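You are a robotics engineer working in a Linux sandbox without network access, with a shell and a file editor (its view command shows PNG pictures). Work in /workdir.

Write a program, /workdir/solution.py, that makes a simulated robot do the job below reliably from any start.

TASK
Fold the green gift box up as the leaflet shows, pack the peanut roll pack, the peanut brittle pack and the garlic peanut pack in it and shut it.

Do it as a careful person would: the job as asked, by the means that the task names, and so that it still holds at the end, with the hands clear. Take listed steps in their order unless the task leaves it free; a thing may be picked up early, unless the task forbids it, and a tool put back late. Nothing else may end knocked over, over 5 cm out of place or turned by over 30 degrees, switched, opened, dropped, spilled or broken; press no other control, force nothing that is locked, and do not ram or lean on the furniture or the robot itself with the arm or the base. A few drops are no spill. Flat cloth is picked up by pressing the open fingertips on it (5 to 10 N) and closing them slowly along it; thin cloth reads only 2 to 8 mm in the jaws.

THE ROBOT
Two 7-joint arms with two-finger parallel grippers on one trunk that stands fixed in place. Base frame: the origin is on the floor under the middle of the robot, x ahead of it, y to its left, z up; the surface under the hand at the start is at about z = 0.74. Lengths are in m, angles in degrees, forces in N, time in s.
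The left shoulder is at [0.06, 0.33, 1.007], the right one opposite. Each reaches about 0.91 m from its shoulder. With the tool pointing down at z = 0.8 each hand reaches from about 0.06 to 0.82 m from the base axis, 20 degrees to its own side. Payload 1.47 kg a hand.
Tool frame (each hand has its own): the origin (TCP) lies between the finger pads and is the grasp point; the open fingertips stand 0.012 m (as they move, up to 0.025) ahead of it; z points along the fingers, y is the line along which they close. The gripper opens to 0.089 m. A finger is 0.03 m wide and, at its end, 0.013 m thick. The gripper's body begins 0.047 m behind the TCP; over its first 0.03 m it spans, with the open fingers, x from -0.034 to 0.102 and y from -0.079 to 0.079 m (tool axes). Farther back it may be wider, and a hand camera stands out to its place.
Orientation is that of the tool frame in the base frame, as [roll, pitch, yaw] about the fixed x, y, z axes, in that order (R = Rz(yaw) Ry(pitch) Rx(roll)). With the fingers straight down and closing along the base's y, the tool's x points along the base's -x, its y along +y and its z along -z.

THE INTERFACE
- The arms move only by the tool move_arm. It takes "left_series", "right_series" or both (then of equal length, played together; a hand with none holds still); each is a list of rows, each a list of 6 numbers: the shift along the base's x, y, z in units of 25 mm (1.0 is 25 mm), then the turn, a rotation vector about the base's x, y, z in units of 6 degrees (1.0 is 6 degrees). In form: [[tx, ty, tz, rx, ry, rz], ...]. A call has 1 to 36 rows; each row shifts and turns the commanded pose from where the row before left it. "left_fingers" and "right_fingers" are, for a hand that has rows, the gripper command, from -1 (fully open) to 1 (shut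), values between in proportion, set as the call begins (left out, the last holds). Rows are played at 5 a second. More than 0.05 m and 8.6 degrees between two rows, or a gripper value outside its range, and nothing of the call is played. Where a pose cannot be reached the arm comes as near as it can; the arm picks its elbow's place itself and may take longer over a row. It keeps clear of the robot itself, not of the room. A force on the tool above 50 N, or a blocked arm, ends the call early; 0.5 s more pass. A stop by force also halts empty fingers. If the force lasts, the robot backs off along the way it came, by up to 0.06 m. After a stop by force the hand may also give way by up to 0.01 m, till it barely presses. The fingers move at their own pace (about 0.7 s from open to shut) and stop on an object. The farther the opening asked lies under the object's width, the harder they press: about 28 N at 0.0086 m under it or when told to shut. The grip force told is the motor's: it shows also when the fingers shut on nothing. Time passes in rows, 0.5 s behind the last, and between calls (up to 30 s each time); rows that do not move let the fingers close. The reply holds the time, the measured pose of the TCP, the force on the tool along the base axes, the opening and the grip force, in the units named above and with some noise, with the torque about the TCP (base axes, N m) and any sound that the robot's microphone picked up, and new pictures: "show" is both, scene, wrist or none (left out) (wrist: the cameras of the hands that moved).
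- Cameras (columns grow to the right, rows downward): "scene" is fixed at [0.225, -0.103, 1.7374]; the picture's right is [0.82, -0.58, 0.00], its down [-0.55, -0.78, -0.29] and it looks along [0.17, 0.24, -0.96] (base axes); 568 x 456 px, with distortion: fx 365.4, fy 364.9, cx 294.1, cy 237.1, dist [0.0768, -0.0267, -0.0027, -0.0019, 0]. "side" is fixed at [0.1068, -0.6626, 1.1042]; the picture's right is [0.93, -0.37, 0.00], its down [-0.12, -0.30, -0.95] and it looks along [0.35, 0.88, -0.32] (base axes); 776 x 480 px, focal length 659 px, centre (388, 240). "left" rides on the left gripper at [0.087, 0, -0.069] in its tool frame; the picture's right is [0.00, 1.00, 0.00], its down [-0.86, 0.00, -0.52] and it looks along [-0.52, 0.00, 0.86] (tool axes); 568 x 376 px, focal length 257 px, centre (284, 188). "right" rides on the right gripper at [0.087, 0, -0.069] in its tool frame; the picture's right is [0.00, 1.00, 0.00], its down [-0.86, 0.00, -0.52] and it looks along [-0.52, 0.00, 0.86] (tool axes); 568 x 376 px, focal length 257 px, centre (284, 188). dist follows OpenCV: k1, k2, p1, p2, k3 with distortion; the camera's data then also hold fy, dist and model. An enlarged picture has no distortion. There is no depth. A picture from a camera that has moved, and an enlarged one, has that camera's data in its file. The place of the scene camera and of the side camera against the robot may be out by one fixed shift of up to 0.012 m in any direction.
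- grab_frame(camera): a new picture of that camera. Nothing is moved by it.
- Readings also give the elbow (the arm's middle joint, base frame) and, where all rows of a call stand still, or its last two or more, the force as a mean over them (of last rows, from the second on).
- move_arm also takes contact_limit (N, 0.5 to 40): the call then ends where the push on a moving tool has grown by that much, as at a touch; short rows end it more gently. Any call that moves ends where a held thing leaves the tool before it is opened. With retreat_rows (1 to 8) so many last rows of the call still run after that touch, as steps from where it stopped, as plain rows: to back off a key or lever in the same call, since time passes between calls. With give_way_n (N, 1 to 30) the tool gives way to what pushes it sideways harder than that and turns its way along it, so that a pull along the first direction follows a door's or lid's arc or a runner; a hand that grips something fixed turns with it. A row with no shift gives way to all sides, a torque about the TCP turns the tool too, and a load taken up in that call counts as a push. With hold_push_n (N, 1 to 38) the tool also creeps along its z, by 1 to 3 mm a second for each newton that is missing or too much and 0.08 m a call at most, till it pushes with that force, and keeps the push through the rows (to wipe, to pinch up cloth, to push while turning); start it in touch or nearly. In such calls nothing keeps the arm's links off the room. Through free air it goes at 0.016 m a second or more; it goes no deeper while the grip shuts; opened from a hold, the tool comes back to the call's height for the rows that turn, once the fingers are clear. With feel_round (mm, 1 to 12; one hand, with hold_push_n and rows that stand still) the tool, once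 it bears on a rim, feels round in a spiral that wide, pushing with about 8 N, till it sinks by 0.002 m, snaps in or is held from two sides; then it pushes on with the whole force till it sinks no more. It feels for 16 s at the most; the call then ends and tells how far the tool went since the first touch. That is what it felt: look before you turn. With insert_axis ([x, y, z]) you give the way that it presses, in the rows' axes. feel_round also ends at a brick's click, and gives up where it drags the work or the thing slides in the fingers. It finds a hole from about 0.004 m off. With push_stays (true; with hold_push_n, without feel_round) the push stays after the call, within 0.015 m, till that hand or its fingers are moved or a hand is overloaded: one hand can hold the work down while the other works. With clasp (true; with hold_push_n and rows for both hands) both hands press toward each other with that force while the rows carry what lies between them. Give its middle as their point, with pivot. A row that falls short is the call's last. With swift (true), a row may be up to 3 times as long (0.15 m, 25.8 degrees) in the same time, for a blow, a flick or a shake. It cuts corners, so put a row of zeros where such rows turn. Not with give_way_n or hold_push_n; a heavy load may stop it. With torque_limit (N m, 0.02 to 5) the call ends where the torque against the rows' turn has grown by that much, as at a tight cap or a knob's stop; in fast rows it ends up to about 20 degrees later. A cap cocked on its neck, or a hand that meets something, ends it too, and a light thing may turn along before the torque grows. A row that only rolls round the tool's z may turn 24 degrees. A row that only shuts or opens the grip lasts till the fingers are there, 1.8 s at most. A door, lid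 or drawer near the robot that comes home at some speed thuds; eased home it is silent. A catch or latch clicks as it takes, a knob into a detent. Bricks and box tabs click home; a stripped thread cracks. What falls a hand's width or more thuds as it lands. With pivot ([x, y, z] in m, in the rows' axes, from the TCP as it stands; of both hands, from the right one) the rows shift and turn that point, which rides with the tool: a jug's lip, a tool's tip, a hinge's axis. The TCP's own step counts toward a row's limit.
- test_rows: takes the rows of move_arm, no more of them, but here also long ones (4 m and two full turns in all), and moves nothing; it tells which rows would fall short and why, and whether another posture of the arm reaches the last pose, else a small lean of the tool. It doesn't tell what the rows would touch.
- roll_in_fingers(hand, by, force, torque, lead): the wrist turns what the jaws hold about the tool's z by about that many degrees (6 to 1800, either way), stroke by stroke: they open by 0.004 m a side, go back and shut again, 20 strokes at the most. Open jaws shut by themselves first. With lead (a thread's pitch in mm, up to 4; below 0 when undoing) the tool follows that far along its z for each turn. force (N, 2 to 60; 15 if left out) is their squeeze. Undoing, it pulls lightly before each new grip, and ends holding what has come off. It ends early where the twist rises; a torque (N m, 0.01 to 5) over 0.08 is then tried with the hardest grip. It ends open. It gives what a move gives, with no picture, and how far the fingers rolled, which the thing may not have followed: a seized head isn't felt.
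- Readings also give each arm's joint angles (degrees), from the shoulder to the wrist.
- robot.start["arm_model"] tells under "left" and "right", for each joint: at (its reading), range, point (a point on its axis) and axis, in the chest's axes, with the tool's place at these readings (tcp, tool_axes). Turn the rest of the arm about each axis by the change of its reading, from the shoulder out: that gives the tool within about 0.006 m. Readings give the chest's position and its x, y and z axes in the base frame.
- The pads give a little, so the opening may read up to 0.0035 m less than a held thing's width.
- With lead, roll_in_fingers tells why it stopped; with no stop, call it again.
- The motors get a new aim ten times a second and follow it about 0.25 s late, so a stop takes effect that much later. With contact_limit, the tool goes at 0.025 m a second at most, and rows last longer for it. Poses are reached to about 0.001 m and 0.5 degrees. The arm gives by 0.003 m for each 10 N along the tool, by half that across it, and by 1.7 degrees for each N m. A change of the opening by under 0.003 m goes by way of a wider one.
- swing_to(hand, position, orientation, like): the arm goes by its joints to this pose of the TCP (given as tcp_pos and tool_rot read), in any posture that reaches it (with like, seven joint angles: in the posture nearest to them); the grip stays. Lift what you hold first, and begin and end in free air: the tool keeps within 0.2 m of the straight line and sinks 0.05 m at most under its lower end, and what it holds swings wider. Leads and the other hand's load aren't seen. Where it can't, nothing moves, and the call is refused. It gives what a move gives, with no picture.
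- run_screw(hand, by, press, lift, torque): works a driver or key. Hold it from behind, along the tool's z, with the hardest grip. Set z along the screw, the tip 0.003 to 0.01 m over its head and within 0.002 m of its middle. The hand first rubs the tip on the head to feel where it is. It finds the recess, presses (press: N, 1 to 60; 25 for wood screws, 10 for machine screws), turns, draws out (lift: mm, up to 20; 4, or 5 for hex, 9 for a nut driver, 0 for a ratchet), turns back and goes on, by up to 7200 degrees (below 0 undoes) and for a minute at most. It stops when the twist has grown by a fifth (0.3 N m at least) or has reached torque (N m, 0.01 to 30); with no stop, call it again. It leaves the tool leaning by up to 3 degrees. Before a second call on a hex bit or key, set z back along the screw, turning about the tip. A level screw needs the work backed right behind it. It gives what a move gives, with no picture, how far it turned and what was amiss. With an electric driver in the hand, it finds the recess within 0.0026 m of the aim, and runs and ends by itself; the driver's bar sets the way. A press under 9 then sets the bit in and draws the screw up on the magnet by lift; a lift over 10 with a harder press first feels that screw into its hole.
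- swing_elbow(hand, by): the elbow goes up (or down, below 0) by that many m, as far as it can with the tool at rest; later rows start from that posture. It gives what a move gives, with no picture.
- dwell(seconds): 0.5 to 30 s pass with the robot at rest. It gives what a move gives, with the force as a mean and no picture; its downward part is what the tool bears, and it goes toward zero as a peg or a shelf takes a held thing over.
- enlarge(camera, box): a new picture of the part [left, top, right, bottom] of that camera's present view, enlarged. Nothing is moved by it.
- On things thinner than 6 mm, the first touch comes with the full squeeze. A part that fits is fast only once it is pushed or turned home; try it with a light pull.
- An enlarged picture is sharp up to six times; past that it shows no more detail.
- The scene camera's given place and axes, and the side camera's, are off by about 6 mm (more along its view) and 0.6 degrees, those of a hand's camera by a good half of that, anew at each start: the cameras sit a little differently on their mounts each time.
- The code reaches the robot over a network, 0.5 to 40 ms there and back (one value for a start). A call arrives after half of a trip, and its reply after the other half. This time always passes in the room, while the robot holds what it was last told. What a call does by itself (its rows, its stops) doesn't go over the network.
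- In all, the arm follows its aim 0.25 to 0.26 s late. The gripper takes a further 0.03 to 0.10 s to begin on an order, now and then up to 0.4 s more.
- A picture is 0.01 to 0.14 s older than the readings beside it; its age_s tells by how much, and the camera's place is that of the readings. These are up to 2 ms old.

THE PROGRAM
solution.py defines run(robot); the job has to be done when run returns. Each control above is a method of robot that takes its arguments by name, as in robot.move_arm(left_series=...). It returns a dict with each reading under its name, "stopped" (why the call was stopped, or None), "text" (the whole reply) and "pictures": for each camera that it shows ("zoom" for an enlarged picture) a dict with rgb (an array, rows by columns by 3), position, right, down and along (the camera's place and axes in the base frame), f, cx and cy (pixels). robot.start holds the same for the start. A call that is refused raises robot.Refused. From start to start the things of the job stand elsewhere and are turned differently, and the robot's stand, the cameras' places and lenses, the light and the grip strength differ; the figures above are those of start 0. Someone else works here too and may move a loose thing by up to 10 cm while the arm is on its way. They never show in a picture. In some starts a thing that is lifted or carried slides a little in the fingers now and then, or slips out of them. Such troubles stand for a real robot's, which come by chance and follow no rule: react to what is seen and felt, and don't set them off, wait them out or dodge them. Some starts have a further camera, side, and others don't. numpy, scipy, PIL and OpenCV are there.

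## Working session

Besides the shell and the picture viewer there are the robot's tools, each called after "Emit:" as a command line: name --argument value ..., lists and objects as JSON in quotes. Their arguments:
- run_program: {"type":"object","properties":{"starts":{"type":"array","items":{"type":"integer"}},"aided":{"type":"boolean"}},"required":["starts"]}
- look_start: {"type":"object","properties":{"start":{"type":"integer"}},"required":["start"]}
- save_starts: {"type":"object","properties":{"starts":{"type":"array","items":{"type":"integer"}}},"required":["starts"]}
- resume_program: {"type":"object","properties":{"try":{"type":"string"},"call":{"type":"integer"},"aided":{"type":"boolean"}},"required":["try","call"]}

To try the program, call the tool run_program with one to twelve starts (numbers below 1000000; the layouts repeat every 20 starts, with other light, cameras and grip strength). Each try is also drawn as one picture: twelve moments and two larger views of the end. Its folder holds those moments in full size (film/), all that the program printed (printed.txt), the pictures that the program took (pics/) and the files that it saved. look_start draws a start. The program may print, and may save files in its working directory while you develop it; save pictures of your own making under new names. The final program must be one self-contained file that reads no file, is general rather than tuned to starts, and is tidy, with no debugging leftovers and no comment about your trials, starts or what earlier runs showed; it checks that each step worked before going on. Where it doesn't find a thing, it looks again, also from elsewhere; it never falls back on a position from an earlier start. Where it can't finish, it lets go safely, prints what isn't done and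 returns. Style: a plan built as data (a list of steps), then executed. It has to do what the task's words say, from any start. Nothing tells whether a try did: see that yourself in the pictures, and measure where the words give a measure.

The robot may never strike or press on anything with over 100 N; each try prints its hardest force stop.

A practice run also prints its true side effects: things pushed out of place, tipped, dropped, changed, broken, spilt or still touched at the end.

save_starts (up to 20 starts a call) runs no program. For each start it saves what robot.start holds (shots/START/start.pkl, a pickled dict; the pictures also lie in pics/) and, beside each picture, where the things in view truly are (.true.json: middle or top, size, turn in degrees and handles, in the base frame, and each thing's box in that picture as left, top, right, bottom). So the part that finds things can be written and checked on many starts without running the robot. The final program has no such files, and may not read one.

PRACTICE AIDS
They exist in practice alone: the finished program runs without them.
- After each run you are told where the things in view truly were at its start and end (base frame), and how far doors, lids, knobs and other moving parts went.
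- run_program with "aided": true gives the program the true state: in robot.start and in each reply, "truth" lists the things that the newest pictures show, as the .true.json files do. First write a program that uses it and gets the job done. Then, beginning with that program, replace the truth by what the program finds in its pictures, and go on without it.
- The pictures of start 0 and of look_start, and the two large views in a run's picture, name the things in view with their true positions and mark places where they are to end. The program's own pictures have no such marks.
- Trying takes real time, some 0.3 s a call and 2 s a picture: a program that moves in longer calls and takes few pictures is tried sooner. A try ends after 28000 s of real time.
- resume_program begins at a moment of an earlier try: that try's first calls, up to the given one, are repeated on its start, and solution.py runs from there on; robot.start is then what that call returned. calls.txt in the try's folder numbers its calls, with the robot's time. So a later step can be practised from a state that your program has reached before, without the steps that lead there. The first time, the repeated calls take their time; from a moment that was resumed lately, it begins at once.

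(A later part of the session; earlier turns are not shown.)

Emit:
run_program --starts '[1000,1001,1002,1003,1004,1005,1006,1007,1008,1009,1010,1011]'

```text
start 1000: the program ran to its end; ended at 1143 s after 516 calls; force stops 0; side effects: none; picture: runs/069_start1000/film.png
truly, at the start (base frame, m): green gift box middle [0.473, 0.224, 0.741], turned 19.0 degrees; peanut roll pack middle [0.395, -0.055, 0.754], turned -162.0 degrees; green gift box inside top [0.472, 0.228, 0.742], turned 19.0 degrees; peanut brittle pack middle [0.417, -0.134, 0.754], turned -165.0 degrees; garlic peanut pack middle [0.439, -0.213, 0.754], turned -168.0 degrees; snack tray middle [0.417, -0.134, 0.746], turned -164.0 degrees; green gift box back wall middle [0.446, 0.302, 0.741], turned to -0.0 degrees (shut 90.0, open 0.0); green gift box front wall middle [0.5, 0.147, 0.741], turned to 0.0 degrees (shut 90.0, open 0.0); green gift box left back ear middle [0.338, 0.262, 0.741], turned to 0.0 degrees (shut 90.0, open 0.0); green gift box left outer wall middle [0.358, 0.184, 0.741], turned to -0.0 degrees (shut 90.0, open 0.0); green gift box right back ear middle [0.554, 0.338, 0.741], turned to 0.0 degrees (shut 90.0, open 0.0); green gift box lid middle [0.419, 0.378, 0.741], turned to -0.0 degrees (shut 90.0, open 0.0); green gift box right outer wall middle [0.588, 0.265, 0.741], turned to -0.0 degrees (shut 90.0, open 0.0); green gift box left wall top middle [0.329, 0.173, 0.741], turned to 0.0 degrees (shut 90.0, open 0.0); green gift box left front ear middle [0.392, 0.11, 0.741], turned to -0.0 degrees (shut 90.0, open 0.0); green gift box right wall top middle [0.617, 0.275, 0.741], turned to 0.0 degrees (shut 90.0, open 0.0)
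truly, at the end (base frame, m): green gift box middle [0.489, 0.123, 0.741], turned -84.0 degrees; peanut roll pack middle [0.491, 0.17, 0.752], turned 7.0 degrees; green gift box inside top [0.493, 0.123, 0.742], turned -84.0 degrees; peanut brittle pack middle [0.499, 0.104, 0.752], turned 5.0 degrees; garlic peanut pack middle [0.495, 0.068, 0.762], turned 5.0 degrees; green gift box left wall top middle [0.479, 0.214, 0.798], turned to 86.6 degrees (shut 90.0, open 0.0); green gift box right wall top middle [0.499, 0.032, 0.798], turned to 85.3 degrees (shut 90.0, open 0.0); green gift box left back ear middle [0.51, 0.217, 0.769], turned to 89.4 degrees (shut 90.0, open 0.0); green gift box left lid wing middle [0.483, 0.208, 0.775], turned to 89.3 degrees (shut 90.0, open 0.0); green gift box lid middle [0.493, 0.123, 0.796], turned to 95.4 degrees (shut 90.0, open 0.0); green gift box left inner wall middle [0.479, 0.211, 0.77], turned to 92.7 degrees (shut 90.0, open 0.0); green gift box left outer wall middle [0.479, 0.216, 0.77], turned to 89.5 degrees (shut 90.0, open 0.0); green gift box front wall middle [0.436, 0.117, 0.769], turned to 89.9 degrees (shut 90.0, open 0.0); green gift box tuck flap middle [0.439, 0.118, 0.768], turned to 83.8 degrees (shut 90.0, open 0.0); green gift box right front ear middle [0.469, 0.029, 0.768], turned to 89.5 degrees (shut 90.0, open 0.0); green gift box right lid wing middle [0.502, 0.038, 0.775], turned to 88.3 degrees (shut 90.0, open 0.0)
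truly, parts that move: green gift box back wall turns from 90 (shut) to 0 (open) degrees: -0 at the start, -0.1 to 150.1 on the way, 86.9 at the end; green gift box front wall turns from 90 (shut) to 0 (open) degrees: 0 at the start, -0.1 to 148.5 on the way, 89.9 at the end; green gift box left back ear turns from 90 (shut) to 0 (open) degrees: 0 at the start, -12 to 154.5 on the way, 89.4 at the end; green gift box left outer wall turns from 90 (shut) to 0 (open) degrees: -0 at the start, -0.1 to 93.2 on the way, 89.5 at the end; green gift box right back ear turns from 90 (shut) to 0 (open) degrees: 0 at the start, -12 to 149.2 on the way, 89.5 at the end; green gift box lid turns from 90 (shut) to 0 (open) degrees: -0 at the start, -53.6 to 95.4 on the way, 95.4 at the end; green gift box right outer wall turns from 90 (shut) to 0 (open) degrees: -0 at the start, -0.9 to 90.5 on the way, 89.6 at the end; green gift box left wall top turns from 90 (shut) to 0 (open) degrees: 0 at the start, -3.1 to 88.2 on the way, 86.6 at the end
Trying to push the packs together: the fingers do not get down beside the packs.
Trying to push the packs together: the fingers do not get down beside the packs.
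The box is folded, packed and shut.

start 1001: the program ran to its end; ended at 1146 s after 533 calls; force stops 0; side effects: none; picture: runs/069_start1001/film.png
truly, at the start (base frame, m): green gift box middle [0.328, 0.211, 0.741], turned -109.0 degrees; peanut roll pack middle [0.349, -0.26, 0.754], turned -21.0 degrees; green gift box inside top [0.332, 0.21, 0.742], turned -109.0 degrees; peanut brittle pack middle [0.381, -0.184, 0.754], turned -24.0 degrees; garlic peanut pack middle [0.414, -0.109, 0.754], turned -27.0 degrees; green gift box left back ear middle [0.441, 0.293, 0.741], turned to 0.0 degrees (shut 90.0, open 0.0); green gift box back wall middle [0.405, 0.185, 0.741], turned to -0.0 degrees (shut 90.0, open 0.0); green gift box left lid wing middle [0.518, 0.259, 0.741], turned to 0.0 degrees (shut 90.0, open 0.0); green gift box lid middle [0.482, 0.159, 0.741], turned to -0.0 degrees (shut 90.0, open 0.0); green gift box left outer wall middle [0.367, 0.327, 0.741], turned to -0.0 degrees (shut 90.0, open 0.0); snack tray middle [0.381, -0.184, 0.746], turned -23.0 degrees; large pastry sheet middle [0.694, -0.17, 0.756]; green gift box left wall top middle [0.377, 0.356, 0.741], turned to 0.0 degrees (shut 90.0, open 0.0); green gift box left inner wall middle [0.387, 0.385, 0.741], turned to 0.0 degrees (shut 90.0, open 0.0); green gift box tuck flap middle [0.555, 0.133, 0.741], turned to -0.0 degrees (shut 90.0, open 0.0); green gift box left front ear middle [0.289, 0.345, 0.741], turned to -0.0 degrees (shut 90.0, open 0.0)
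truly, at the end (base frame, m): green gift box middle [0.48, 0.117, 0.741], turned -79.0 degrees; peanut roll pack middle [0.475, 0.161, 0.752], turned -168.0 degrees; green gift box inside top [0.484, 0.118, 0.742], turned -79.0 degrees; peanut brittle pack middle [0.491, 0.102, 0.752], turned -169.0 degrees; garlic peanut pack middle [0.492, 0.062, 0.761], turned 11.0 degrees; green gift box left wall top middle [0.462, 0.207, 0.798], turned to 86.8 degrees (shut 90.0, open 0.0); green gift box right wall top middle [0.498, 0.028, 0.798], turned to 84.7 degrees (shut 90.0, open 0.0); gift box leaflet middle [0.755, 0.3, 0.873], turned -86.0 degrees; green gift box left back ear middle [0.494, 0.213, 0.77], turned to 89.4 degrees (shut 90.0, open 0.0); green gift box lid middle [0.486, 0.119, 0.798], turned to 95.1 degrees (shut 90.0, open 0.0); green gift box left lid wing middle [0.468, 0.201, 0.776], turned to 91.7 degrees (shut 90.0, open 0.0); green gift box tuck flap middle [0.432, 0.108, 0.772], turned to 83.4 degrees (shut 90.0, open 0.0); green gift box front wall middle [0.425, 0.107, 0.769], turned to 84.6 degrees (shut 90.0, open 0.0); green gift box left inner wall middle [0.463, 0.204, 0.77], turned to 92.5 degrees (shut 90.0, open 0.0); green gift box left outer wall middle [0.462, 0.209, 0.77], turned to 89.5 degrees (shut 90.0, open 0.0); green gift box right front ear middle [0.466, 0.022, 0.77], turned to 89.4 degrees (shut 90.0, open 0.0)
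truly, parts that move: green gift box left back ear turns from 90 (shut) to 0 (open) degrees: 0 at the start, -11.5 to 153.9 on the way, 89.4 at the end; green gift box back wall turns from 90 (shut) to 0 (open) degrees: -0 at the start, -0.2 to 149.6 on the way, 85 at the end; green gift box left lid wing turns from 90 (shut) to 0 (open) degrees: 0 at the start, -1 to 154.2 on the way, 91.7 at the end; green gift box lid turns from 90 (shut) to 0 (open) degrees: -0 at the start, -54.5 to 97.2 on the way, 95.1 at the end; green gift box left outer wall turns from 90 (shut) to 0 (open) degrees: -0 at the start, -0.1 to 93.3 on the way, 89.5 at the end; green gift box left wall top turns from 90 (shut) to 0 (open) degrees: 0 at the start, -3 to 88.4 on the way, 86.8 at the end; green gift box left inner wall turns from 90 (shut) to 0 (open) degrees: 0 at the start, 0 to 139.5 on the way, 92.5 at the end; green gift box tuck flap turns from 90 (shut) to 0 (open) degrees: -0 at the start, -33.3 to 132.9 on the way, 83.4 at the end
Trying to push the packs together: the fingers do not get down beside the packs.
Trying to push the packs together: the fingers do not get down beside the packs.
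The box is folded, packed and shut.

start 1002: the program ran to its end; ended at 1141 s after 528 calls; force stops 0; side effects: none; picture: runs/069_start1002/film.png
truly, at the start (base frame, m): green gift box middle [0.407, 0.302, 0.741], turned -94.0 degrees; peanut roll pack middle [0.55, -0.042, 0.754], turned 136.0 degrees; green gift box inside top [0.411, 0.302, 0.742], turned -94.0 degrees; peanut brittle pack middle [0.492, -0.099, 0.754], turned 133.0 degrees; garlic peanut pack middle [0.433, -0.156, 0.754], turned 130.0 degrees; snack tray middle [0.492, -0.099, 0.746], turned 134.0 degrees; green gift box back wall middle [0.489, 0.296, 0.741], turned to -0.0 degrees (shut 90.0, open 0.0); green gift box left back ear middle [0.496, 0.41, 0.741], turned to 0.0 degrees (shut 90.0, open 0.0); green gift box left outer wall middle [0.416, 0.423, 0.741], turned to -0.0 degrees (shut 90.0, open 0.0); green gift box left wall top middle [0.418, 0.454, 0.741], turned to 0.0 degrees (shut 90.0, open 0.0); green gift box lid middle [0.569, 0.289, 0.741], turned to -0.0 degrees (shut 90.0, open 0.0); green gift box front wall middle [0.325, 0.308, 0.741], turned to 0.0 degrees (shut 90.0, open 0.0); green gift box left lid wing middle [0.579, 0.395, 0.741], turned to 0.0 degrees (shut 90.0, open 0.0); green gift box left front ear middle [0.335, 0.422, 0.741], turned to -0.0 degrees (shut 90.0, open 0.0); green gift box left inner wall middle [0.421, 0.484, 0.741], turned to 0.0 degrees (shut 90.0, open 0.0); green gift box right inner wall middle [0.393, 0.119, 0.741], turned to 0.0 degrees (shut 90.0, open 0.0)
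truly, at the end (base frame, m): green gift box middle [0.496, 0.148, 0.741], turned -80.0 degrees; peanut roll pack middle [0.497, 0.193, 0.752], turned -169.0 degrees; green gift box inside top [0.5, 0.149, 0.742], turned -80.0 degrees; peanut brittle pack middle [0.508, 0.132, 0.752], turned -172.0 degrees; garlic peanut pack middle [0.505, 0.096, 0.762], turned -172.0 degrees; green gift box left wall top middle [0.479, 0.238, 0.798], turned to 86.8 degrees (shut 90.0, open 0.0); green gift box right wall top middle [0.512, 0.058, 0.798], turned to 84.7 degrees (shut 90.0, open 0.0); green gift box left back ear middle [0.511, 0.244, 0.77], turned to 89.4 degrees (shut 90.0, open 0.0); green gift box lid middle [0.501, 0.149, 0.796], turned to 96.7 degrees (shut 90.0, open 0.0); green gift box left lid wing middle [0.485, 0.233, 0.775], turned to 89.0 degrees (shut 90.0, open 0.0); green gift box front wall middle [0.442, 0.138, 0.769], turned to 87.2 degrees (shut 90.0, open 0.0); green gift box tuck flap middle [0.447, 0.139, 0.768], turned to 82.3 degrees (shut 90.0, open 0.0); green gift box left inner wall middle [0.48, 0.235, 0.77], turned to 92.4 degrees (shut 90.0, open 0.0); green gift box left outer wall middle [0.479, 0.24, 0.77], turned to 89.5 degrees (shut 90.0, open 0.0); green gift box right front ear middle [0.481, 0.053, 0.769], turned to 89.4 degrees (shut 90.0, open 0.0); green gift box back wall middle [0.55, 0.158, 0.77], turned to 85.6 degrees (shut 90.0, open 0.0)
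truly, parts that move: green gift box back wall turns from 90 (shut) to 0 (open) degrees: -0 at the start, -0.1 to 149.9 on the way, 85.6 at the end; green gift box left back ear turns from 90 (shut) to 0 (open) degrees: 0 at the start, -12.1 to 154.1 on the way, 89.4 at the end; green gift box left outer wall turns from 90 (shut) to 0 (open) degrees: -0 at the start, -0.1 to 93.1 on the way, 89.5 at the end; green gift box left wall top turns from 90 (shut) to 0 (open) degrees: 0 at the start, -3.2 to 88.4 on the way, 86.8 at the end; green gift box lid turns from 90 (shut) to 0 (open) degrees: -0 at the start, -54.4 to 96.7 on the way, 96.7 at the end; green gift box front wall turns from 90 (shut) to 0 (open) degrees: 0 at the start, 0 to 148.2 on the way, 87.2 at the end; green gift box left lid wing turns from 90 (shut) to 0 (open) degrees: 0 at the start, -0.6 to 147.9 on the way, 89 at the end; green gift box left front ear turns from 90 (shut) to 0 (open) degrees: -0 at the start, -9.1 to 153 on the way, 89.4 at the end
Trying to push the packs together: the fingers do not get down beside the packs.
Trying to push the packs together: the fingers do not get down beside the packs.
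Lifting the hands to look: swing_to was refused: it found no way there; nothing moved.
The box is folded, packed and shut.

start 1003: the program ran to its end; ended at 1147 s after 540 calls; force stops 0; side effects: none; picture: runs/069_start1003/film.png
truly, at the start (base frame, m): green gift box middle [0.397, 0.196, 0.741], turned -76.0 degrees; peanut roll pack middle [0.473, -0.285, 0.754], turned 52.0 degrees; green gift box inside top [0.401, 0.197, 0.742], turned -76.0 degrees; peanut brittle pack middle [0.411, -0.232, 0.754], turned 49.0 degrees; garlic peanut pack middle [0.348, -0.179, 0.754], turned 46.0 degrees; green gift box back wall middle [0.477, 0.216, 0.741], turned to -0.0 degrees (shut 90.0, open 0.0); green gift box lid middle [0.555, 0.236, 0.741], turned to -0.0 degrees (shut 90.0, open 0.0); green gift box right back ear middle [0.504, 0.105, 0.741], turned to 0.0 degrees (shut 90.0, open 0.0); green gift box right lid wing middle [0.583, 0.134, 0.741], turned to 0.0 degrees (shut 90.0, open 0.0); green gift box right outer wall middle [0.428, 0.078, 0.741], turned to -0.0 degrees (shut 90.0, open 0.0); green gift box tuck flap middle [0.63, 0.256, 0.741], turned to -0.0 degrees (shut 90.0, open 0.0); large pastry sheet middle [0.694, -0.27, 0.756]; green gift box right wall top middle [0.435, 0.048, 0.741], turned to 0.0 degrees (shut 90.0, open 0.0); green gift box left back ear middle [0.447, 0.327, 0.741], turned to 0.0 degrees (shut 90.0, open 0.0); green gift box left lid wing middle [0.53, 0.34, 0.741], turned to 0.0 degrees (shut 90.0, open 0.0); green gift box right inner wall middle [0.443, 0.018, 0.741], turned to 0.0 degrees (shut 90.0, open 0.0)
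truly, at the end (base frame, m): green gift box middle [0.492, 0.026, 0.741], turned -86.0 degrees; peanut roll pack middle [0.49, 0.07, 0.752], turned -175.0 degrees; green gift box inside top [0.496, 0.026, 0.742], turned -86.0 degrees; peanut brittle pack middle [0.497, 0.012, 0.752], turned -178.0 degrees; garlic peanut pack middle [0.494, -0.028, 0.761], turned -178.0 degrees; green gift box left wall top middle [0.486, 0.117, 0.798], turned to 86.0 degrees (shut 90.0, open 0.0); green gift box right wall top middle [0.498, -0.065, 0.798], turned to 84.8 degrees (shut 90.0, open 0.0); green gift box left back ear middle [0.518, 0.119, 0.769], turned to 89.4 degrees (shut 90.0, open 0.0); green gift box left lid wing middle [0.491, 0.111, 0.775], turned to 91.0 degrees (shut 90.0, open 0.0); green gift box lid middle [0.497, 0.026, 0.796], turned to 96.2 degrees (shut 90.0, open 0.0); gift box leaflet middle [0.767, 0.102, 0.873], turned -93.0 degrees; green gift box left inner wall middle [0.486, 0.114, 0.77], turned to 93.2 degrees (shut 90.0, open 0.0); green gift box left outer wall middle [0.486, 0.119, 0.77], turned to 89.5 degrees (shut 90.0, open 0.0); green gift box front wall middle [0.439, 0.022, 0.769], turned to 90.7 degrees (shut 90.0, open 0.0); green gift box tuck flap middle [0.443, 0.022, 0.768], turned to 82.8 degrees (shut 90.0, open 0.0); green gift box right front ear middle [0.469, -0.067, 0.768], turned to 89.5 degrees (shut 90.0, open 0.0)
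truly, parts that move: green gift box back wall turns from 90 (shut) to 0 (open) degrees: -0 at the start, -0.2 to 151.4 on the way, 86 at the end; green gift box lid turns from 90 (shut) to 0 (open) degrees: -0 at the start, -54.6 to 96.2 on the way, 96.2 at the end; green gift box right back ear turns from 90 (shut) to 0 (open) degrees: 0 at the start, -13.6 to 150.7 on the way, 89.4 at the end; green gift box right lid wing turns from 90 (shut) to 0 (open) degrees: 0 at the start, 0 to 155.6 on the way, 92.4 at the end; green gift box right outer wall turns from 90 (shut) to 0 (open) degrees: -0 at the start, -1 to 90.5 on the way, 89.6 at the end; green gift box tuck flap turns from 90 (shut) to 0 (open) degrees: -0 at the start, -30.6 to 133.1 on the way, 82.8 at the end; green gift box right wall top turns from 90 (shut) to 0 (open) degrees: 0 at the start, -3 to 87.5 on the way, 84.8 at the end; green gift box left back ear turns from 90 (shut) to 0 (open) degrees: 0 at the start, -13.6 to 154.5 on the way, 89.4 at the end
Trying to push the packs together: the fingers do not get down beside the packs.
Trying to push the packs together: the fingers do not get down beside the packs.
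The box is folded, packed and shut.

start 1004: the program ran to its end; ended at 1080 s after 501 calls; force stops 0; side effects: none; picture: runs/069_start1004/film.png
truly, at the start (base frame, m): green gift box middle [0.463, 0.094, 0.741], turned -110.0 degrees; peanut roll pack middle [0.532, -0.246, 0.754], turned 95.0 degrees; green gift box inside top [0.467, 0.092, 0.742], turned -110.0 degrees; peanut brittle pack middle [0.45, -0.25, 0.754], turned 92.0 degrees; garlic peanut pack middle [0.368, -0.255, 0.754], turned 89.0 degrees; snack tray middle [0.45, -0.25, 0.746], turned 93.0 degrees; green gift box front wall middle [0.386, 0.122, 0.741], turned to 0.0 degrees (shut 90.0, open 0.0); green gift box left front ear middle [0.426, 0.228, 0.741], turned to -0.0 degrees (shut 90.0, open 0.0); green gift box left outer wall middle [0.505, 0.208, 0.741], turned to -0.0 degrees (shut 90.0, open 0.0); green gift box back wall middle [0.54, 0.065, 0.741], turned to -0.0 degrees (shut 90.0, open 0.0); green gift box left wall top middle [0.515, 0.237, 0.741], turned to 0.0 degrees (shut 90.0, open 0.0); green gift box left back ear middle [0.577, 0.173, 0.741], turned to 0.0 degrees (shut 90.0, open 0.0); green gift box right front ear middle [0.348, 0.014, 0.741], turned to -0.0 degrees (shut 90.0, open 0.0); green gift box left inner wall middle [0.526, 0.266, 0.741], turned to 0.0 degrees (shut 90.0, open 0.0); green gift box right outer wall middle [0.421, -0.021, 0.741], turned to -0.0 degrees (shut 90.0, open 0.0); green gift box right back ear middle [0.499, -0.041, 0.741], turned to 0.0 degrees (shut 90.0, open 0.0)
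truly, at the end (base frame, m): green gift box middle [0.481, 0.048, 0.741], turned -84.0 degrees; peanut roll pack middle [0.486, 0.092, 0.752], turned -174.0 degrees; green gift box inside top [0.485, 0.049, 0.742], turned -84.0 degrees; peanut brittle pack middle [0.491, 0.028, 0.752], turned -173.0 degrees; garlic peanut pack middle [0.484, -0.011, 0.762], turned -170.0 degrees; green gift box left wall top middle [0.471, 0.139, 0.798], turned to 86.8 degrees (shut 90.0, open 0.0); green gift box right wall top middle [0.491, -0.042, 0.798], turned to 86.8 degrees (shut 90.0, open 0.0); green gift box left back ear middle [0.5, 0.142, 0.768], turned to 89.5 degrees (shut 90.0, open 0.0); green gift box left lid wing middle [0.472, 0.133, 0.775], turned to 89.0 degrees (shut 90.0, open 0.0); green gift box lid middle [0.482, 0.048, 0.796], turned to 92.0 degrees (shut 90.0, open 0.0); green gift box left inner wall middle [0.471, 0.136, 0.77], turned to 92.5 degrees (shut 90.0, open 0.0); green gift box left outer wall middle [0.47, 0.141, 0.77], turned to 89.5 degrees (shut 90.0, open 0.0); green gift box front wall middle [0.425, 0.042, 0.769], turned to 85.0 degrees (shut 90.0, open 0.0); green gift box right front ear middle [0.459, -0.046, 0.77], turned to 89.4 degrees (shut 90.0, open 0.0); green gift box tuck flap middle [0.43, 0.042, 0.768], turned to 87.4 degrees (shut 90.0, open 0.0); green gift box back wall middle [0.534, 0.054, 0.77], turned to 90.3 degrees (shut 90.0, open 0.0)
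truly, parts that move: green gift box front wall turns from 90 (shut) to 0 (open) degrees: 0 at the start, 0 to 147.6 on the way, 85 at the end; green gift box left front ear turns from 90 (shut) to 0 (open) degrees: -0 at the start, -7.8 to 149.4 on the way, 89.4 at the end; green gift box left outer wall turns from 90 (shut) to 0 (open) degrees: -0 at the start, -0.1 to 93 on the way, 89.5 at the end; green gift box back wall turns from 90 (shut) to 0 (open) degrees: -0 at the start, -0.1 to 150 on the way, 90.3 at the end; green gift box left wall top turns from 90 (shut) to 0 (open) degrees: 0 at the start, -3 to 88.5 on the way, 86.8 at the end; green gift box left back ear turns from 90 (shut) to 0 (open) degrees: 0 at the start, -11.9 to 160.4 on the way, 89.5 at the end; green gift box right front ear turns from 90 (shut) to 0 (open) degrees: -0 at the start, -7.8 to 166.9 on the way, 89.4 at the end; green gift box left inner wall turns from 90 (shut) to 0 (open) degrees: 0 at the start, 0 to 138.8 on the way, 92.5 at the end
Trying to push the packs together: the fingers do not get down beside the packs.
Trying to push the packs together: the fingers do not get down beside the packs.
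The box is folded, packed and shut.

start 1005: the program ran to its end; ended at 84 s after 44 calls; force stops 0; side effects: none; picture: runs/069_start1005/film.png
truly, at the start (base frame, m): green gift box middle [0.468, 0.118, 0.741], turned -73.0 degrees; peanut roll pack middle [0.457, -0.369, 0.754], turned -22.0 degrees; green gift box inside top [0.472, 0.119, 0.742], turned -73.0 degrees; peanut brittle pack middle [0.491, -0.294, 0.754], turned -25.0 degrees; garlic peanut pack middle [0.524, -0.219, 0.754], turned -28.0 degrees; green gift box back wall middle [0.547, 0.141, 0.741], turned to -0.0 degrees (shut 90.0, open 0.0); green gift box right outer wall middle [0.503, 0.001, 0.741], turned to -0.0 degrees (shut 90.0, open 0.0); green gift box right back ear middle [0.577, 0.031, 0.741], turned to 0.0 degrees (shut 90.0, open 0.0); green gift box front wall middle [0.39, 0.095, 0.741], turned to 0.0 degrees (shut 90.0, open 0.0); green gift box right wall top middle [0.511, -0.028, 0.741], turned to 0.0 degrees (shut 90.0, open 0.0); green gift box right front ear middle [0.423, -0.014, 0.741], turned to -0.0 degrees (shut 90.0, open 0.0); green gift box right inner wall middle [0.52, -0.057, 0.741], turned to 0.0 degrees (shut 90.0, open 0.0); snack tray middle [0.491, -0.294, 0.746], turned -24.0 degrees; green gift box lid middle [0.624, 0.164, 0.741], turned to -0.0 degrees (shut 90.0, open 0.0); green gift box left outer wall middle [0.433, 0.235, 0.741], turned to -0.0 degrees (shut 90.0, open 0.0); green gift box right lid wing middle [0.656, 0.063, 0.741], turned to 0.0 degrees (shut 90.0, open 0.0)
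truly, at the end (base frame, m): green gift box middle [0.468, 0.118, 0.741], turned -73.0 degrees; peanut roll pack middle [0.457, -0.369, 0.754], turned -22.0 degrees; green gift box inside top [0.472, 0.119, 0.742], turned -73.0 degrees; peanut brittle pack middle [0.491, -0.294, 0.754], turned -25.0 degrees; garlic peanut pack middle [0.524, -0.219, 0.754], turned -28.0 degrees; green gift box left lid wing middle [0.595, 0.267, 0.741], turned to 0.0 degrees (shut 90.0, open 0.0); green gift box left back ear middle [0.512, 0.251, 0.741], turned to 0.0 degrees (shut 90.0, open 0.0); green gift box front wall middle [0.39, 0.095, 0.741], turned to 0.0 degrees (shut 90.0, open 0.0); green gift box right front ear middle [0.423, -0.014, 0.741], turned to -0.0 degrees (shut 90.0, open 0.0); green gift box lid middle [0.624, 0.164, 0.741], turned to -0.0 degrees (shut 90.0, open 0.0); green gift box back wall middle [0.547, 0.141, 0.741], turned to -0.0 degrees (shut 90.0, open 0.0); green gift box left outer wall middle [0.433, 0.235, 0.741], turned to -0.0 degrees (shut 90.0, open 0.0); green gift box left wall top middle [0.424, 0.265, 0.741], turned to 0.0 degrees (shut 90.0, open 0.0); green gift box tuck flap middle [0.699, 0.186, 0.741], turned to -0.0 degrees (shut 90.0, open 0.0); green gift box left inner wall middle [0.416, 0.294, 0.741], turned to 0.0 degrees (shut 90.0, open 0.0); green gift box right outer wall middle [0.503, 0.001, 0.741], turned to -0.0 degrees (shut 90.0, open 0.0)
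truly, parts that move: green gift box back wall turns from 90 (shut) to 0 (open) degrees: -0 at the start, -0 to -0 on the way, -0 at the end; green gift box right outer wall turns from 90 (shut) to 0 (open) degrees: -0 at the start, -0 to -0 on the way, -0 at the end; green gift box right back ear turns from 90 (shut) to 0 (open) degrees: 0 at the start, 0 to 0 on the way, 0 at the end; green gift box front wall turns from 90 (shut) to 0 (open) degrees: 0 at the start, 0 to 0 on the way, 0 at the end; green gift box right wall top turns from 90 (shut) to 0 (open) degrees: 0 at the start, 0 to 0 on the way, 0 at the end; green gift box right front ear turns from 90 (shut) to 0 (open) degrees: -0 at the start, -0 to -0 on the way, -0 at the end; green gift box right inner wall turns from 90 (shut) to 0 (open) degrees: 0 at the start, 0 to 0 on the way, 0 at the end; green gift box lid turns from 90 (shut) to 0 (open) degrees: -0 at the start, -0 to -0 on the way, -0 at the end
Stopped: the flat box is nowhere to be seen. Not done: raise the front wall; raise the back wall; crease the back wall; fold the left ears in; fold the right ears in; raise the left outer wall; raise the right outer wall; roll the right inner wall over till its tabs click; roll the left inner wall over till its tabs click; put the roll pack in the box; put the brittle pack in the box; put the garlic pack in the box; fold the right lid wing; fold the left lid wing; fold the tuck flap; shut the lid; press the lid home.

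start 1006: the program ran to its end; ended at 1128 s after 509 calls; force stops 0; side effects: none; picture: runs/069_start1006/film.png
truly, at the start (base frame, m): green gift box middle [0.429, 0.165, 0.741], turned -49.0 degrees; peanut roll pack middle [0.375, -0.108, 0.754], turned -148.0 degrees; green gift box inside top [0.432, 0.167, 0.742], turned -49.0 degrees; peanut brittle pack middle [0.415, -0.179, 0.754], turned -151.0 degrees; garlic peanut pack middle [0.456, -0.25, 0.754], turned -154.0 degrees; snack tray middle [0.415, -0.179, 0.746], turned -150.0 degrees; green gift box right front ear middle [0.444, 0.026, 0.741], turned to -0.0 degrees (shut 90.0, open 0.0); green gift box front wall middle [0.368, 0.111, 0.741], turned to 0.0 degrees (shut 90.0, open 0.0); green gift box right inner wall middle [0.55, 0.027, 0.741], turned to 0.0 degrees (shut 90.0, open 0.0); green gift box left front ear middle [0.293, 0.198, 0.741], turned to -0.0 degrees (shut 90.0, open 0.0); green gift box right wall top middle [0.53, 0.05, 0.741], turned to 0.0 degrees (shut 90.0, open 0.0); green gift box left outer wall middle [0.349, 0.256, 0.741], turned to -0.0 degrees (shut 90.0, open 0.0); green gift box right outer wall middle [0.51, 0.073, 0.741], turned to -0.0 degrees (shut 90.0, open 0.0); green gift box back wall middle [0.491, 0.219, 0.741], turned to -0.0 degrees (shut 90.0, open 0.0); green gift box left wall top middle [0.328, 0.279, 0.741], turned to 0.0 degrees (shut 90.0, open 0.0); green gift box left back ear middle [0.414, 0.303, 0.741], turned to 0.0 degrees (shut 90.0, open 0.0)
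truly, at the end (base frame, m): green gift box middle [0.498, 0.07, 0.741], turned -86.0 degrees; peanut roll pack middle [0.502, 0.114, 0.752], turned 6.0 degrees; green gift box inside top [0.502, 0.07, 0.742], turned -86.0 degrees; peanut brittle pack middle [0.506, 0.053, 0.752], turned 2.0 degrees; garlic peanut pack middle [0.506, 0.017, 0.762], turned 2.0 degrees; green gift box left wall top middle [0.492, 0.161, 0.798], turned to 86.6 degrees (shut 90.0, open 0.0); green gift box right wall top middle [0.504, -0.021, 0.798], turned to 86.8 degrees (shut 90.0, open 0.0); green gift box left back ear middle [0.524, 0.163, 0.77], turned to 89.4 degrees (shut 90.0, open 0.0); green gift box left lid wing middle [0.497, 0.155, 0.776], turned to 90.2 degrees (shut 90.0, open 0.0); green gift box lid middle [0.504, 0.07, 0.797], turned to 95.5 degrees (shut 90.0, open 0.0); green gift box left inner wall middle [0.492, 0.158, 0.77], turned to 92.7 degrees (shut 90.0, open 0.0); green gift box left outer wall middle [0.491, 0.163, 0.77], turned to 89.5 degrees (shut 90.0, open 0.0); green gift box right front ear middle [0.472, -0.023, 0.77], turned to 89.4 degrees (shut 90.0, open 0.0); green gift box tuck flap middle [0.449, 0.067, 0.771], turned to 83.1 degrees (shut 90.0, open 0.0); green gift box front wall middle [0.442, 0.066, 0.769], turned to 85.7 degrees (shut 90.0, open 0.0); green gift box right lid wing middle [0.508, -0.014, 0.776], turned to 92.0 degrees (shut 90.0, open 0.0)
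truly, parts that move: green gift box right front ear turns from 90 (shut) to 0 (open) degrees: -0 at the start, -9.6 to 154.6 on the way, 89.4 at the end; green gift box front wall turns from 90 (shut) to 0 (open) degrees: 0 at the start, 0 to 148.5 on the way, 85.7 at the end; green gift box right inner wall turns from 90 (shut) to 0 (open) degrees: 0 at the start, 0 to 137.9 on the way, 93.3 at the end; green gift box left front ear turns from 90 (shut) to 0 (open) degrees: -0 at the start, -9.6 to 155.3 on the way, 89.4 at the end; green gift box right wall top turns from 90 (shut) to 0 (open) degrees: 0 at the start, -2.9 to 89.3 on the way, 86.8 at the end; green gift box left outer wall turns from 90 (shut) to 0 (open) degrees: -0 at the start, -0.1 to 92.8 on the way, 89.5 at the end; green gift box right outer wall turns from 90 (shut) to 0 (open) degrees: -0 at the start, -0.3 to 90.4 on the way, 89.5 at the end; green gift box back wall turns from 90 (shut) to 0 (open) degrees: -0 at the start, -0.1 to 150.4 on the way, 85 at the end
Trying to push the packs together: the fingers do not get down beside the packs.
Trying to push the packs together: the fingers do not get down beside the packs.
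The box is folded, packed and shut.

start 1007: the program ran to its end; ended at 1122 s after 515 calls; force stops 0; side effects: none; picture: runs/069_start1007/film.png
truly, at the start (base frame, m): green gift box middle [0.406, 0.18, 0.741], turned -23.0 degrees; peanut roll pack middle [0.347, -0.233, 0.754], turned -42.0 degrees; green gift box inside top [0.407, 0.183, 0.742], turned -23.0 degrees; peanut brittle pack middle [0.405, -0.175, 0.754], turned -45.0 degrees; garlic peanut pack middle [0.462, -0.116, 0.754], turned -48.0 degrees; green gift box front wall middle [0.374, 0.104, 0.741], turned to 0.0 degrees (shut 90.0, open 0.0); snack tray middle [0.405, -0.175, 0.746], turned -44.0 degrees; green gift box right outer wall middle [0.518, 0.133, 0.741], turned to -0.0 degrees (shut 90.0, open 0.0); green gift box right front ear middle [0.48, 0.062, 0.741], turned to -0.0 degrees (shut 90.0, open 0.0); green gift box right wall top middle [0.547, 0.121, 0.741], turned to 0.0 degrees (shut 90.0, open 0.0); green gift box back wall middle [0.437, 0.255, 0.741], turned to -0.0 degrees (shut 90.0, open 0.0); green gift box right back ear middle [0.542, 0.21, 0.741], turned to 0.0 degrees (shut 90.0, open 0.0); green gift box right inner wall middle [0.575, 0.109, 0.741], turned to 0.0 degrees (shut 90.0, open 0.0); green gift box left outer wall middle [0.293, 0.226, 0.741], turned to -0.0 degrees (shut 90.0, open 0.0); green gift box left front ear middle [0.269, 0.149, 0.741], turned to -0.0 degrees (shut 90.0, open 0.0); green gift box lid middle [0.468, 0.33, 0.741], turned to -0.0 degrees (shut 90.0, open 0.0)
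truly, at the end (base frame, m): green gift box middle [0.481, 0.11, 0.741], turned -78.0 degrees; peanut roll pack middle [0.479, 0.152, 0.752], turned -169.0 degrees; green gift box inside top [0.485, 0.11, 0.742], turned -78.0 degrees; peanut brittle pack middle [0.49, 0.094, 0.752], turned -162.0 degrees; garlic peanut pack middle [0.487, 0.057, 0.762], turned 22.0 degrees; green gift box left wall top middle [0.463, 0.199, 0.798], turned to 86.4 degrees (shut 90.0, open 0.0); green gift box right wall top middle [0.5, 0.02, 0.798], turned to 84.3 degrees (shut 90.0, open 0.0); green gift box lid middle [0.484, 0.11, 0.796], turned to 94.1 degrees (shut 90.0, open 0.0); gift box leaflet middle [0.761, 0.247, 0.873], turned -86.0 degrees; green gift box front wall middle [0.429, 0.099, 0.769], turned to 90.0 degrees (shut 90.0, open 0.0); green gift box left back ear middle [0.493, 0.205, 0.769], turned to 89.5 degrees (shut 90.0, open 0.0); green gift box tuck flap middle [0.432, 0.099, 0.768], turned to 85.1 degrees (shut 90.0, open 0.0); green gift box left lid wing middle [0.467, 0.193, 0.775], turned to 90.0 degrees (shut 90.0, open 0.0); green gift box right front ear middle [0.47, 0.014, 0.768], turned to 89.5 degrees (shut 90.0, open 0.0); green gift box left inner wall middle [0.464, 0.196, 0.77], turned to 92.9 degrees (shut 90.0, open 0.0); green gift box left outer wall middle [0.463, 0.201, 0.77], turned to 89.5 degrees (shut 90.0, open 0.0)
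truly, parts that move: green gift box front wall turns from 90 (shut) to 0 (open) degrees: 0 at the start, -0.1 to 150.2 on the way, 90 at the end; green gift box right outer wall turns from 90 (shut) to 0 (open) degrees: -0 at the start, -1.1 to 90.5 on the way, 89.6 at the end; green gift box right front ear turns from 90 (shut) to 0 (open) degrees: -0 at the start, -10.7 to 146.4 on the way, 89.5 at the end; green gift box right wall top turns from 90 (shut) to 0 (open) degrees: 0 at the start, -3 to 88.1 on the way, 84.3 at the end; green gift box back wall turns from 90 (shut) to 0 (open) degrees: -0 at the start, -0.1 to 150.7 on the way, 88.1 at the end; green gift box right back ear turns from 90 (shut) to 0 (open) degrees: 0 at the start, -13 to 150.4 on the way, 89.5 at the end; green gift box right inner wall turns from 90 (shut) to 0 (open) degrees: 0 at the start, 0 to 139.6 on the way, 95.8 at the end; green gift box left outer wall turns from 90 (shut) to 0 (open) degrees: -0 at the start, -0.1 to 93.4 on the way, 89.5 at the end
Trying to push the packs together: the fingers do not get down beside the packs.
Trying to push the packs together: the fingers do not get down beside the packs.
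The box is folded, packed and shut.

start 1008: the program ran to its end; ended at 804 s after 356 calls; force stops 1, the hardest at 56 N; side effects: none; picture: runs/069_start1008/film.png
truly, at the start (base frame, m): green gift box middle [0.563, 0.14, 0.741], turned -26.0 degrees; peanut roll pack middle [0.61, -0.249, 0.754], turned 152.0 degrees; green gift box inside top [0.564, 0.144, 0.742], turned -26.0 degrees; peanut brittle pack middle [0.569, -0.32, 0.754], turned 149.0 degrees; garlic peanut pack middle [0.527, -0.391, 0.754], turned 146.0 degrees; green gift box left front ear middle [0.425, 0.118, 0.741], turned to -0.0 degrees (shut 90.0, open 0.0); green gift box left wall top middle [0.426, 0.207, 0.741], turned to 0.0 degrees (shut 90.0, open 0.0); green gift box left inner wall middle [0.398, 0.221, 0.741], turned to 0.0 degrees (shut 90.0, open 0.0); green gift box left outer wall middle [0.453, 0.194, 0.741], turned to -0.0 degrees (shut 90.0, open 0.0); green gift box front wall middle [0.527, 0.067, 0.741], turned to 0.0 degrees (shut 90.0, open 0.0); green gift box left back ear middle [0.496, 0.263, 0.741], turned to 0.0 degrees (shut 90.0, open 0.0); snack tray middle [0.569, -0.32, 0.746], turned 150.0 degrees; green gift box back wall middle [0.599, 0.214, 0.741], turned to -0.0 degrees (shut 90.0, open 0.0); green gift box left lid wing middle [0.54, 0.334, 0.741], turned to 0.0 degrees (shut 90.0, open 0.0); green gift box right front ear middle [0.63, 0.017, 0.741], turned to -0.0 degrees (shut 90.0, open 0.0)
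truly, at the end (base frame, m): green gift box middle [0.66, 0.124, 0.784], turned -96.0 degrees; peanut roll pack middle [0.61, -0.249, 0.754], turned 152.0 degrees; green gift box inside top [0.663, 0.124, 0.781], turned -96.0 degrees; peanut brittle pack middle [0.569, -0.32, 0.754], turned 149.0 degrees; garlic peanut pack middle [0.527, -0.391, 0.754], turned 146.0 degrees; green gift box right front ear middle [0.655, 0.033, 0.828], turned to 89.4 degrees (shut 90.0, open 0.0); green gift box left front ear middle [0.674, 0.223, 0.83], turned to 67.5 degrees (shut 90.0, open 0.0); green gift box front wall middle [0.65, 0.125, 0.847], turned to 83.7 degrees (shut 90.0, open 0.0); green gift box right outer wall middle [0.673, 0.029, 0.801], turned to 89.5 degrees (shut 90.0, open 0.0); green gift box right inner wall middle [0.674, 0.034, 0.801], turned to 94.8 degrees (shut 90.0, open 0.0); green gift box right wall top middle [0.697, 0.029, 0.817], turned to 85.2 degrees (shut 90.0, open 0.0); green gift box left wall top middle [0.687, 0.273, 0.793], turned to 0.5 degrees (shut 90.0, open 0.0); green gift box left inner wall middle [0.706, 0.294, 0.804], turned to 28.3 degrees (shut 90.0, open 0.0); green gift box left outer wall middle [0.678, 0.244, 0.788], turned to 14.7 degrees (shut 90.0, open 0.0); green gift box right back ear middle [0.692, 0.029, 0.774], turned to 89.4 degrees (shut 90.0, open 0.0); green gift box left back ear middle [0.712, 0.217, 0.773], turned to 73.0 degrees (shut 90.0, open 0.0)
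truly, parts that move: green gift box left front ear turns from 90 (shut) to 0 (open) degrees: -0 at the start, -9.5 to 154.1 on the way, 67.5 at the end; green gift box left wall top turns from 90 (shut) to 0 (open) degrees: 0 at the start, -3 to 13.4 on the way, 0.5 at the end; green gift box left inner wall turns from 90 (shut) to 0 (open) degrees: 0 at the start, 0 to 87 on the way, 28.3 at the end; green gift box left outer wall turns from 90 (shut) to 0 (open) degrees: -0 at the start, -6 to 93.4 on the way, 14.7 at the end; green gift box front wall turns from 90 (shut) to 0 (open) degrees: 0 at the start, 0 to 148.8 on the way, 83.7 at the end; green gift box left back ear turns from 90 (shut) to 0 (open) degrees: 0 at the start, -11.1 to 146.7 on the way, 73 at the end; green gift box back wall turns from 90 (shut) to 0 (open) degrees: -0 at the start, -0 to 149 on the way, 84.3 at the end; green gift box left lid wing turns from 90 (shut) to 0 (open) degrees: 0 at the start, -1.8 to 0.1 on the way, -1.5 at the end
Trying to roll the left inner wall over till its tabs click: stopped in row 14 (left hand): the force on the tool passed its limit at 56 N (the readings are from after the stop); the commanded pose is now the measured one.
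Stopped: the box does not stand on the table in any shape that I know. Not done: roll the left inner wall over till its tabs click; put the roll pack in the box; put the brittle pack in the box; put the garlic pack in the box; fold the right lid wing; fold the left lid wing; fold the tuck flap; shut the lid; press the lid home.

start 1009: the program ran to its end; ended at 1040 s after 476 calls; force stops 0; side effects: none; picture: runs/069_start1009/film.png
truly, at the start (base frame, m): green gift box middle [0.54, 0.117, 0.741], turned -52.0 degrees; peanut roll pack middle [0.665, -0.211, 0.754], turned -173.0 degrees; green gift box inside top [0.543, 0.12, 0.742], turned -52.0 degrees; peanut brittle pack middle [0.672, -0.293, 0.754], turned -176.0 degrees; garlic peanut pack middle [0.678, -0.374, 0.754], turned -179.0 degrees; green gift box left front ear middle [0.406, 0.157, 0.741], turned to -0.0 degrees (shut 90.0, open 0.0); green gift box left outer wall middle [0.464, 0.213, 0.741], turned to -0.0 degrees (shut 90.0, open 0.0); green gift box left wall top middle [0.445, 0.237, 0.741], turned to 0.0 degrees (shut 90.0, open 0.0); green gift box front wall middle [0.476, 0.067, 0.741], turned to 0.0 degrees (shut 90.0, open 0.0); green gift box left inner wall middle [0.426, 0.261, 0.741], turned to 0.0 degrees (shut 90.0, open 0.0); green gift box left back ear middle [0.532, 0.257, 0.741], turned to 0.0 degrees (shut 90.0, open 0.0); green gift box back wall middle [0.604, 0.168, 0.741], turned to -0.0 degrees (shut 90.0, open 0.0); green gift box right front ear middle [0.548, -0.022, 0.741], turned to -0.0 degrees (shut 90.0, open 0.0); green gift box left lid wing middle [0.602, 0.303, 0.741], turned to 0.0 degrees (shut 90.0, open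 0.0); green gift box right outer wall middle [0.615, 0.022, 0.741], turned to -0.0 degrees (shut 90.0, open 0.0); green gift box lid middle [0.667, 0.219, 0.741], turned to -0.0 degrees (shut 90.0, open 0.0)
truly, at the end (base frame, m): green gift box middle [0.467, 0.045, 0.741], turned -84.0 degrees; peanut roll pack middle [0.471, 0.093, 0.752], turned -174.0 degrees; green gift box inside top [0.471, 0.045, 0.742], turned -84.0 degrees; peanut brittle pack middle [0.476, 0.03, 0.752], turned -175.0 degrees; garlic peanut pack middle [0.472, -0.008, 0.762], turned -175.0 degrees; green gift box left wall top middle [0.458, 0.136, 0.798], turned to 86.7 degrees (shut 90.0, open 0.0); green gift box right wall top middle [0.476, -0.046, 0.798], turned to 85.2 degrees (shut 90.0, open 0.0); green gift box lid middle [0.472, 0.046, 0.796], turned to 95.9 degrees (shut 90.0, open 0.0); green gift box left back ear middle [0.489, 0.139, 0.769], turned to 89.4 degrees (shut 90.0, open 0.0); green gift box left lid wing middle [0.462, 0.13, 0.775], turned to 91.0 degrees (shut 90.0, open 0.0); green gift box front wall middle [0.411, 0.039, 0.769], turned to 85.0 degrees (shut 90.0, open 0.0); green gift box right front ear middle [0.444, -0.049, 0.77], turned to 89.4 degrees (shut 90.0, open 0.0); green gift box tuck flap middle [0.418, 0.04, 0.768], turned to 83.0 degrees (shut 90.0, open 0.0); green gift box left inner wall middle [0.458, 0.133, 0.77], turned to 92.6 degrees (shut 90.0, open 0.0); green gift box left outer wall middle [0.457, 0.138, 0.77], turned to 89.5 degrees (shut 90.0, open 0.0); green gift box right lid wing middle [0.48, -0.04, 0.775], turned to 88.6 degrees (shut 90.0, open 0.0)
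truly, parts that move: green gift box left front ear turns from 90 (shut) to 0 (open) degrees: -0 at the start, -8.9 to 148.2 on the way, 89.4 at the end; green gift box left outer wall turns from 90 (shut) to 0 (open) degrees: -0 at the start, -0.1 to 93.5 on the way, 89.5 at the end; green gift box left wall top turns from 90 (shut) to 0 (open) degrees: 0 at the start, -3 to 88.2 on the way, 86.7 at the end; green gift box front wall turns from 90 (shut) to 0 (open) degrees: 0 at the start, 0 to 148.3 on the way, 85 at the end; green gift box left inner wall turns from 90 (shut) to 0 (open) degrees: 0 at the start, 0 to 138.4 on the way, 92.6 at the end; green gift box left back ear turns from 90 (shut) to 0 (open) degrees: 0 at the start, -12.1 to 145.8 on the way, 89.4 at the end; green gift box back wall turns from 90 (shut) to 0 (open) degrees: -0 at the start, -0.1 to 150 on the way, 86.3 at the end; green gift box right front ear turns from 90 (shut) to 0 (open) degrees: -0 at the start, -8.9 to 162.7 on the way, 89.4 at the end
Trying to push the packs together: the fingers do not get down beside the packs.
Trying to push the packs together: the fingers do not get down beside the packs.
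The box is folded, packed and shut.

start 1010: the program ran to its end; ended at 1074 s after 492 calls; force stops 0; side effects: none; picture: runs/069_start1010/film.png
truly, at the start (base frame, m): green gift box middle [0.4, 0.122, 0.741], turned -27.0 degrees; peanut roll pack middle [0.387, -0.169, 0.754], turned -125.0 degrees; green gift box inside top [0.402, 0.126, 0.742], turned -27.0 degrees; peanut brittle pack middle [0.452, -0.219, 0.754], turned -128.0 degrees; garlic peanut pack middle [0.517, -0.269, 0.754], turned -131.0 degrees; snack tray middle [0.452, -0.219, 0.746], turned -127.0 degrees; green gift box front wall middle [0.363, 0.049, 0.741], turned to 0.0 degrees (shut 90.0, open 0.0); large pastry sheet middle [0.694, -0.27, 0.756]; green gift box back wall middle [0.437, 0.196, 0.741], turned to -0.0 degrees (shut 90.0, open 0.0); green gift box left outer wall middle [0.291, 0.177, 0.741], turned to -0.0 degrees (shut 90.0, open 0.0); green gift box left front ear middle [0.262, 0.102, 0.741], turned to -0.0 degrees (shut 90.0, open 0.0); green gift box right outer wall middle [0.509, 0.067, 0.741], turned to -0.0 degrees (shut 90.0, open 0.0); green gift box right front ear middle [0.466, -0.001, 0.741], turned to -0.0 degrees (shut 90.0, open 0.0); green gift box left wall top middle [0.264, 0.191, 0.741], turned to 0.0 degrees (shut 90.0, open 0.0); green gift box left back ear middle [0.335, 0.246, 0.741], turned to 0.0 degrees (shut 90.0, open 0.0); green gift box right back ear middle [0.539, 0.142, 0.741], turned to 0.0 degrees (shut 90.0, open 0.0)
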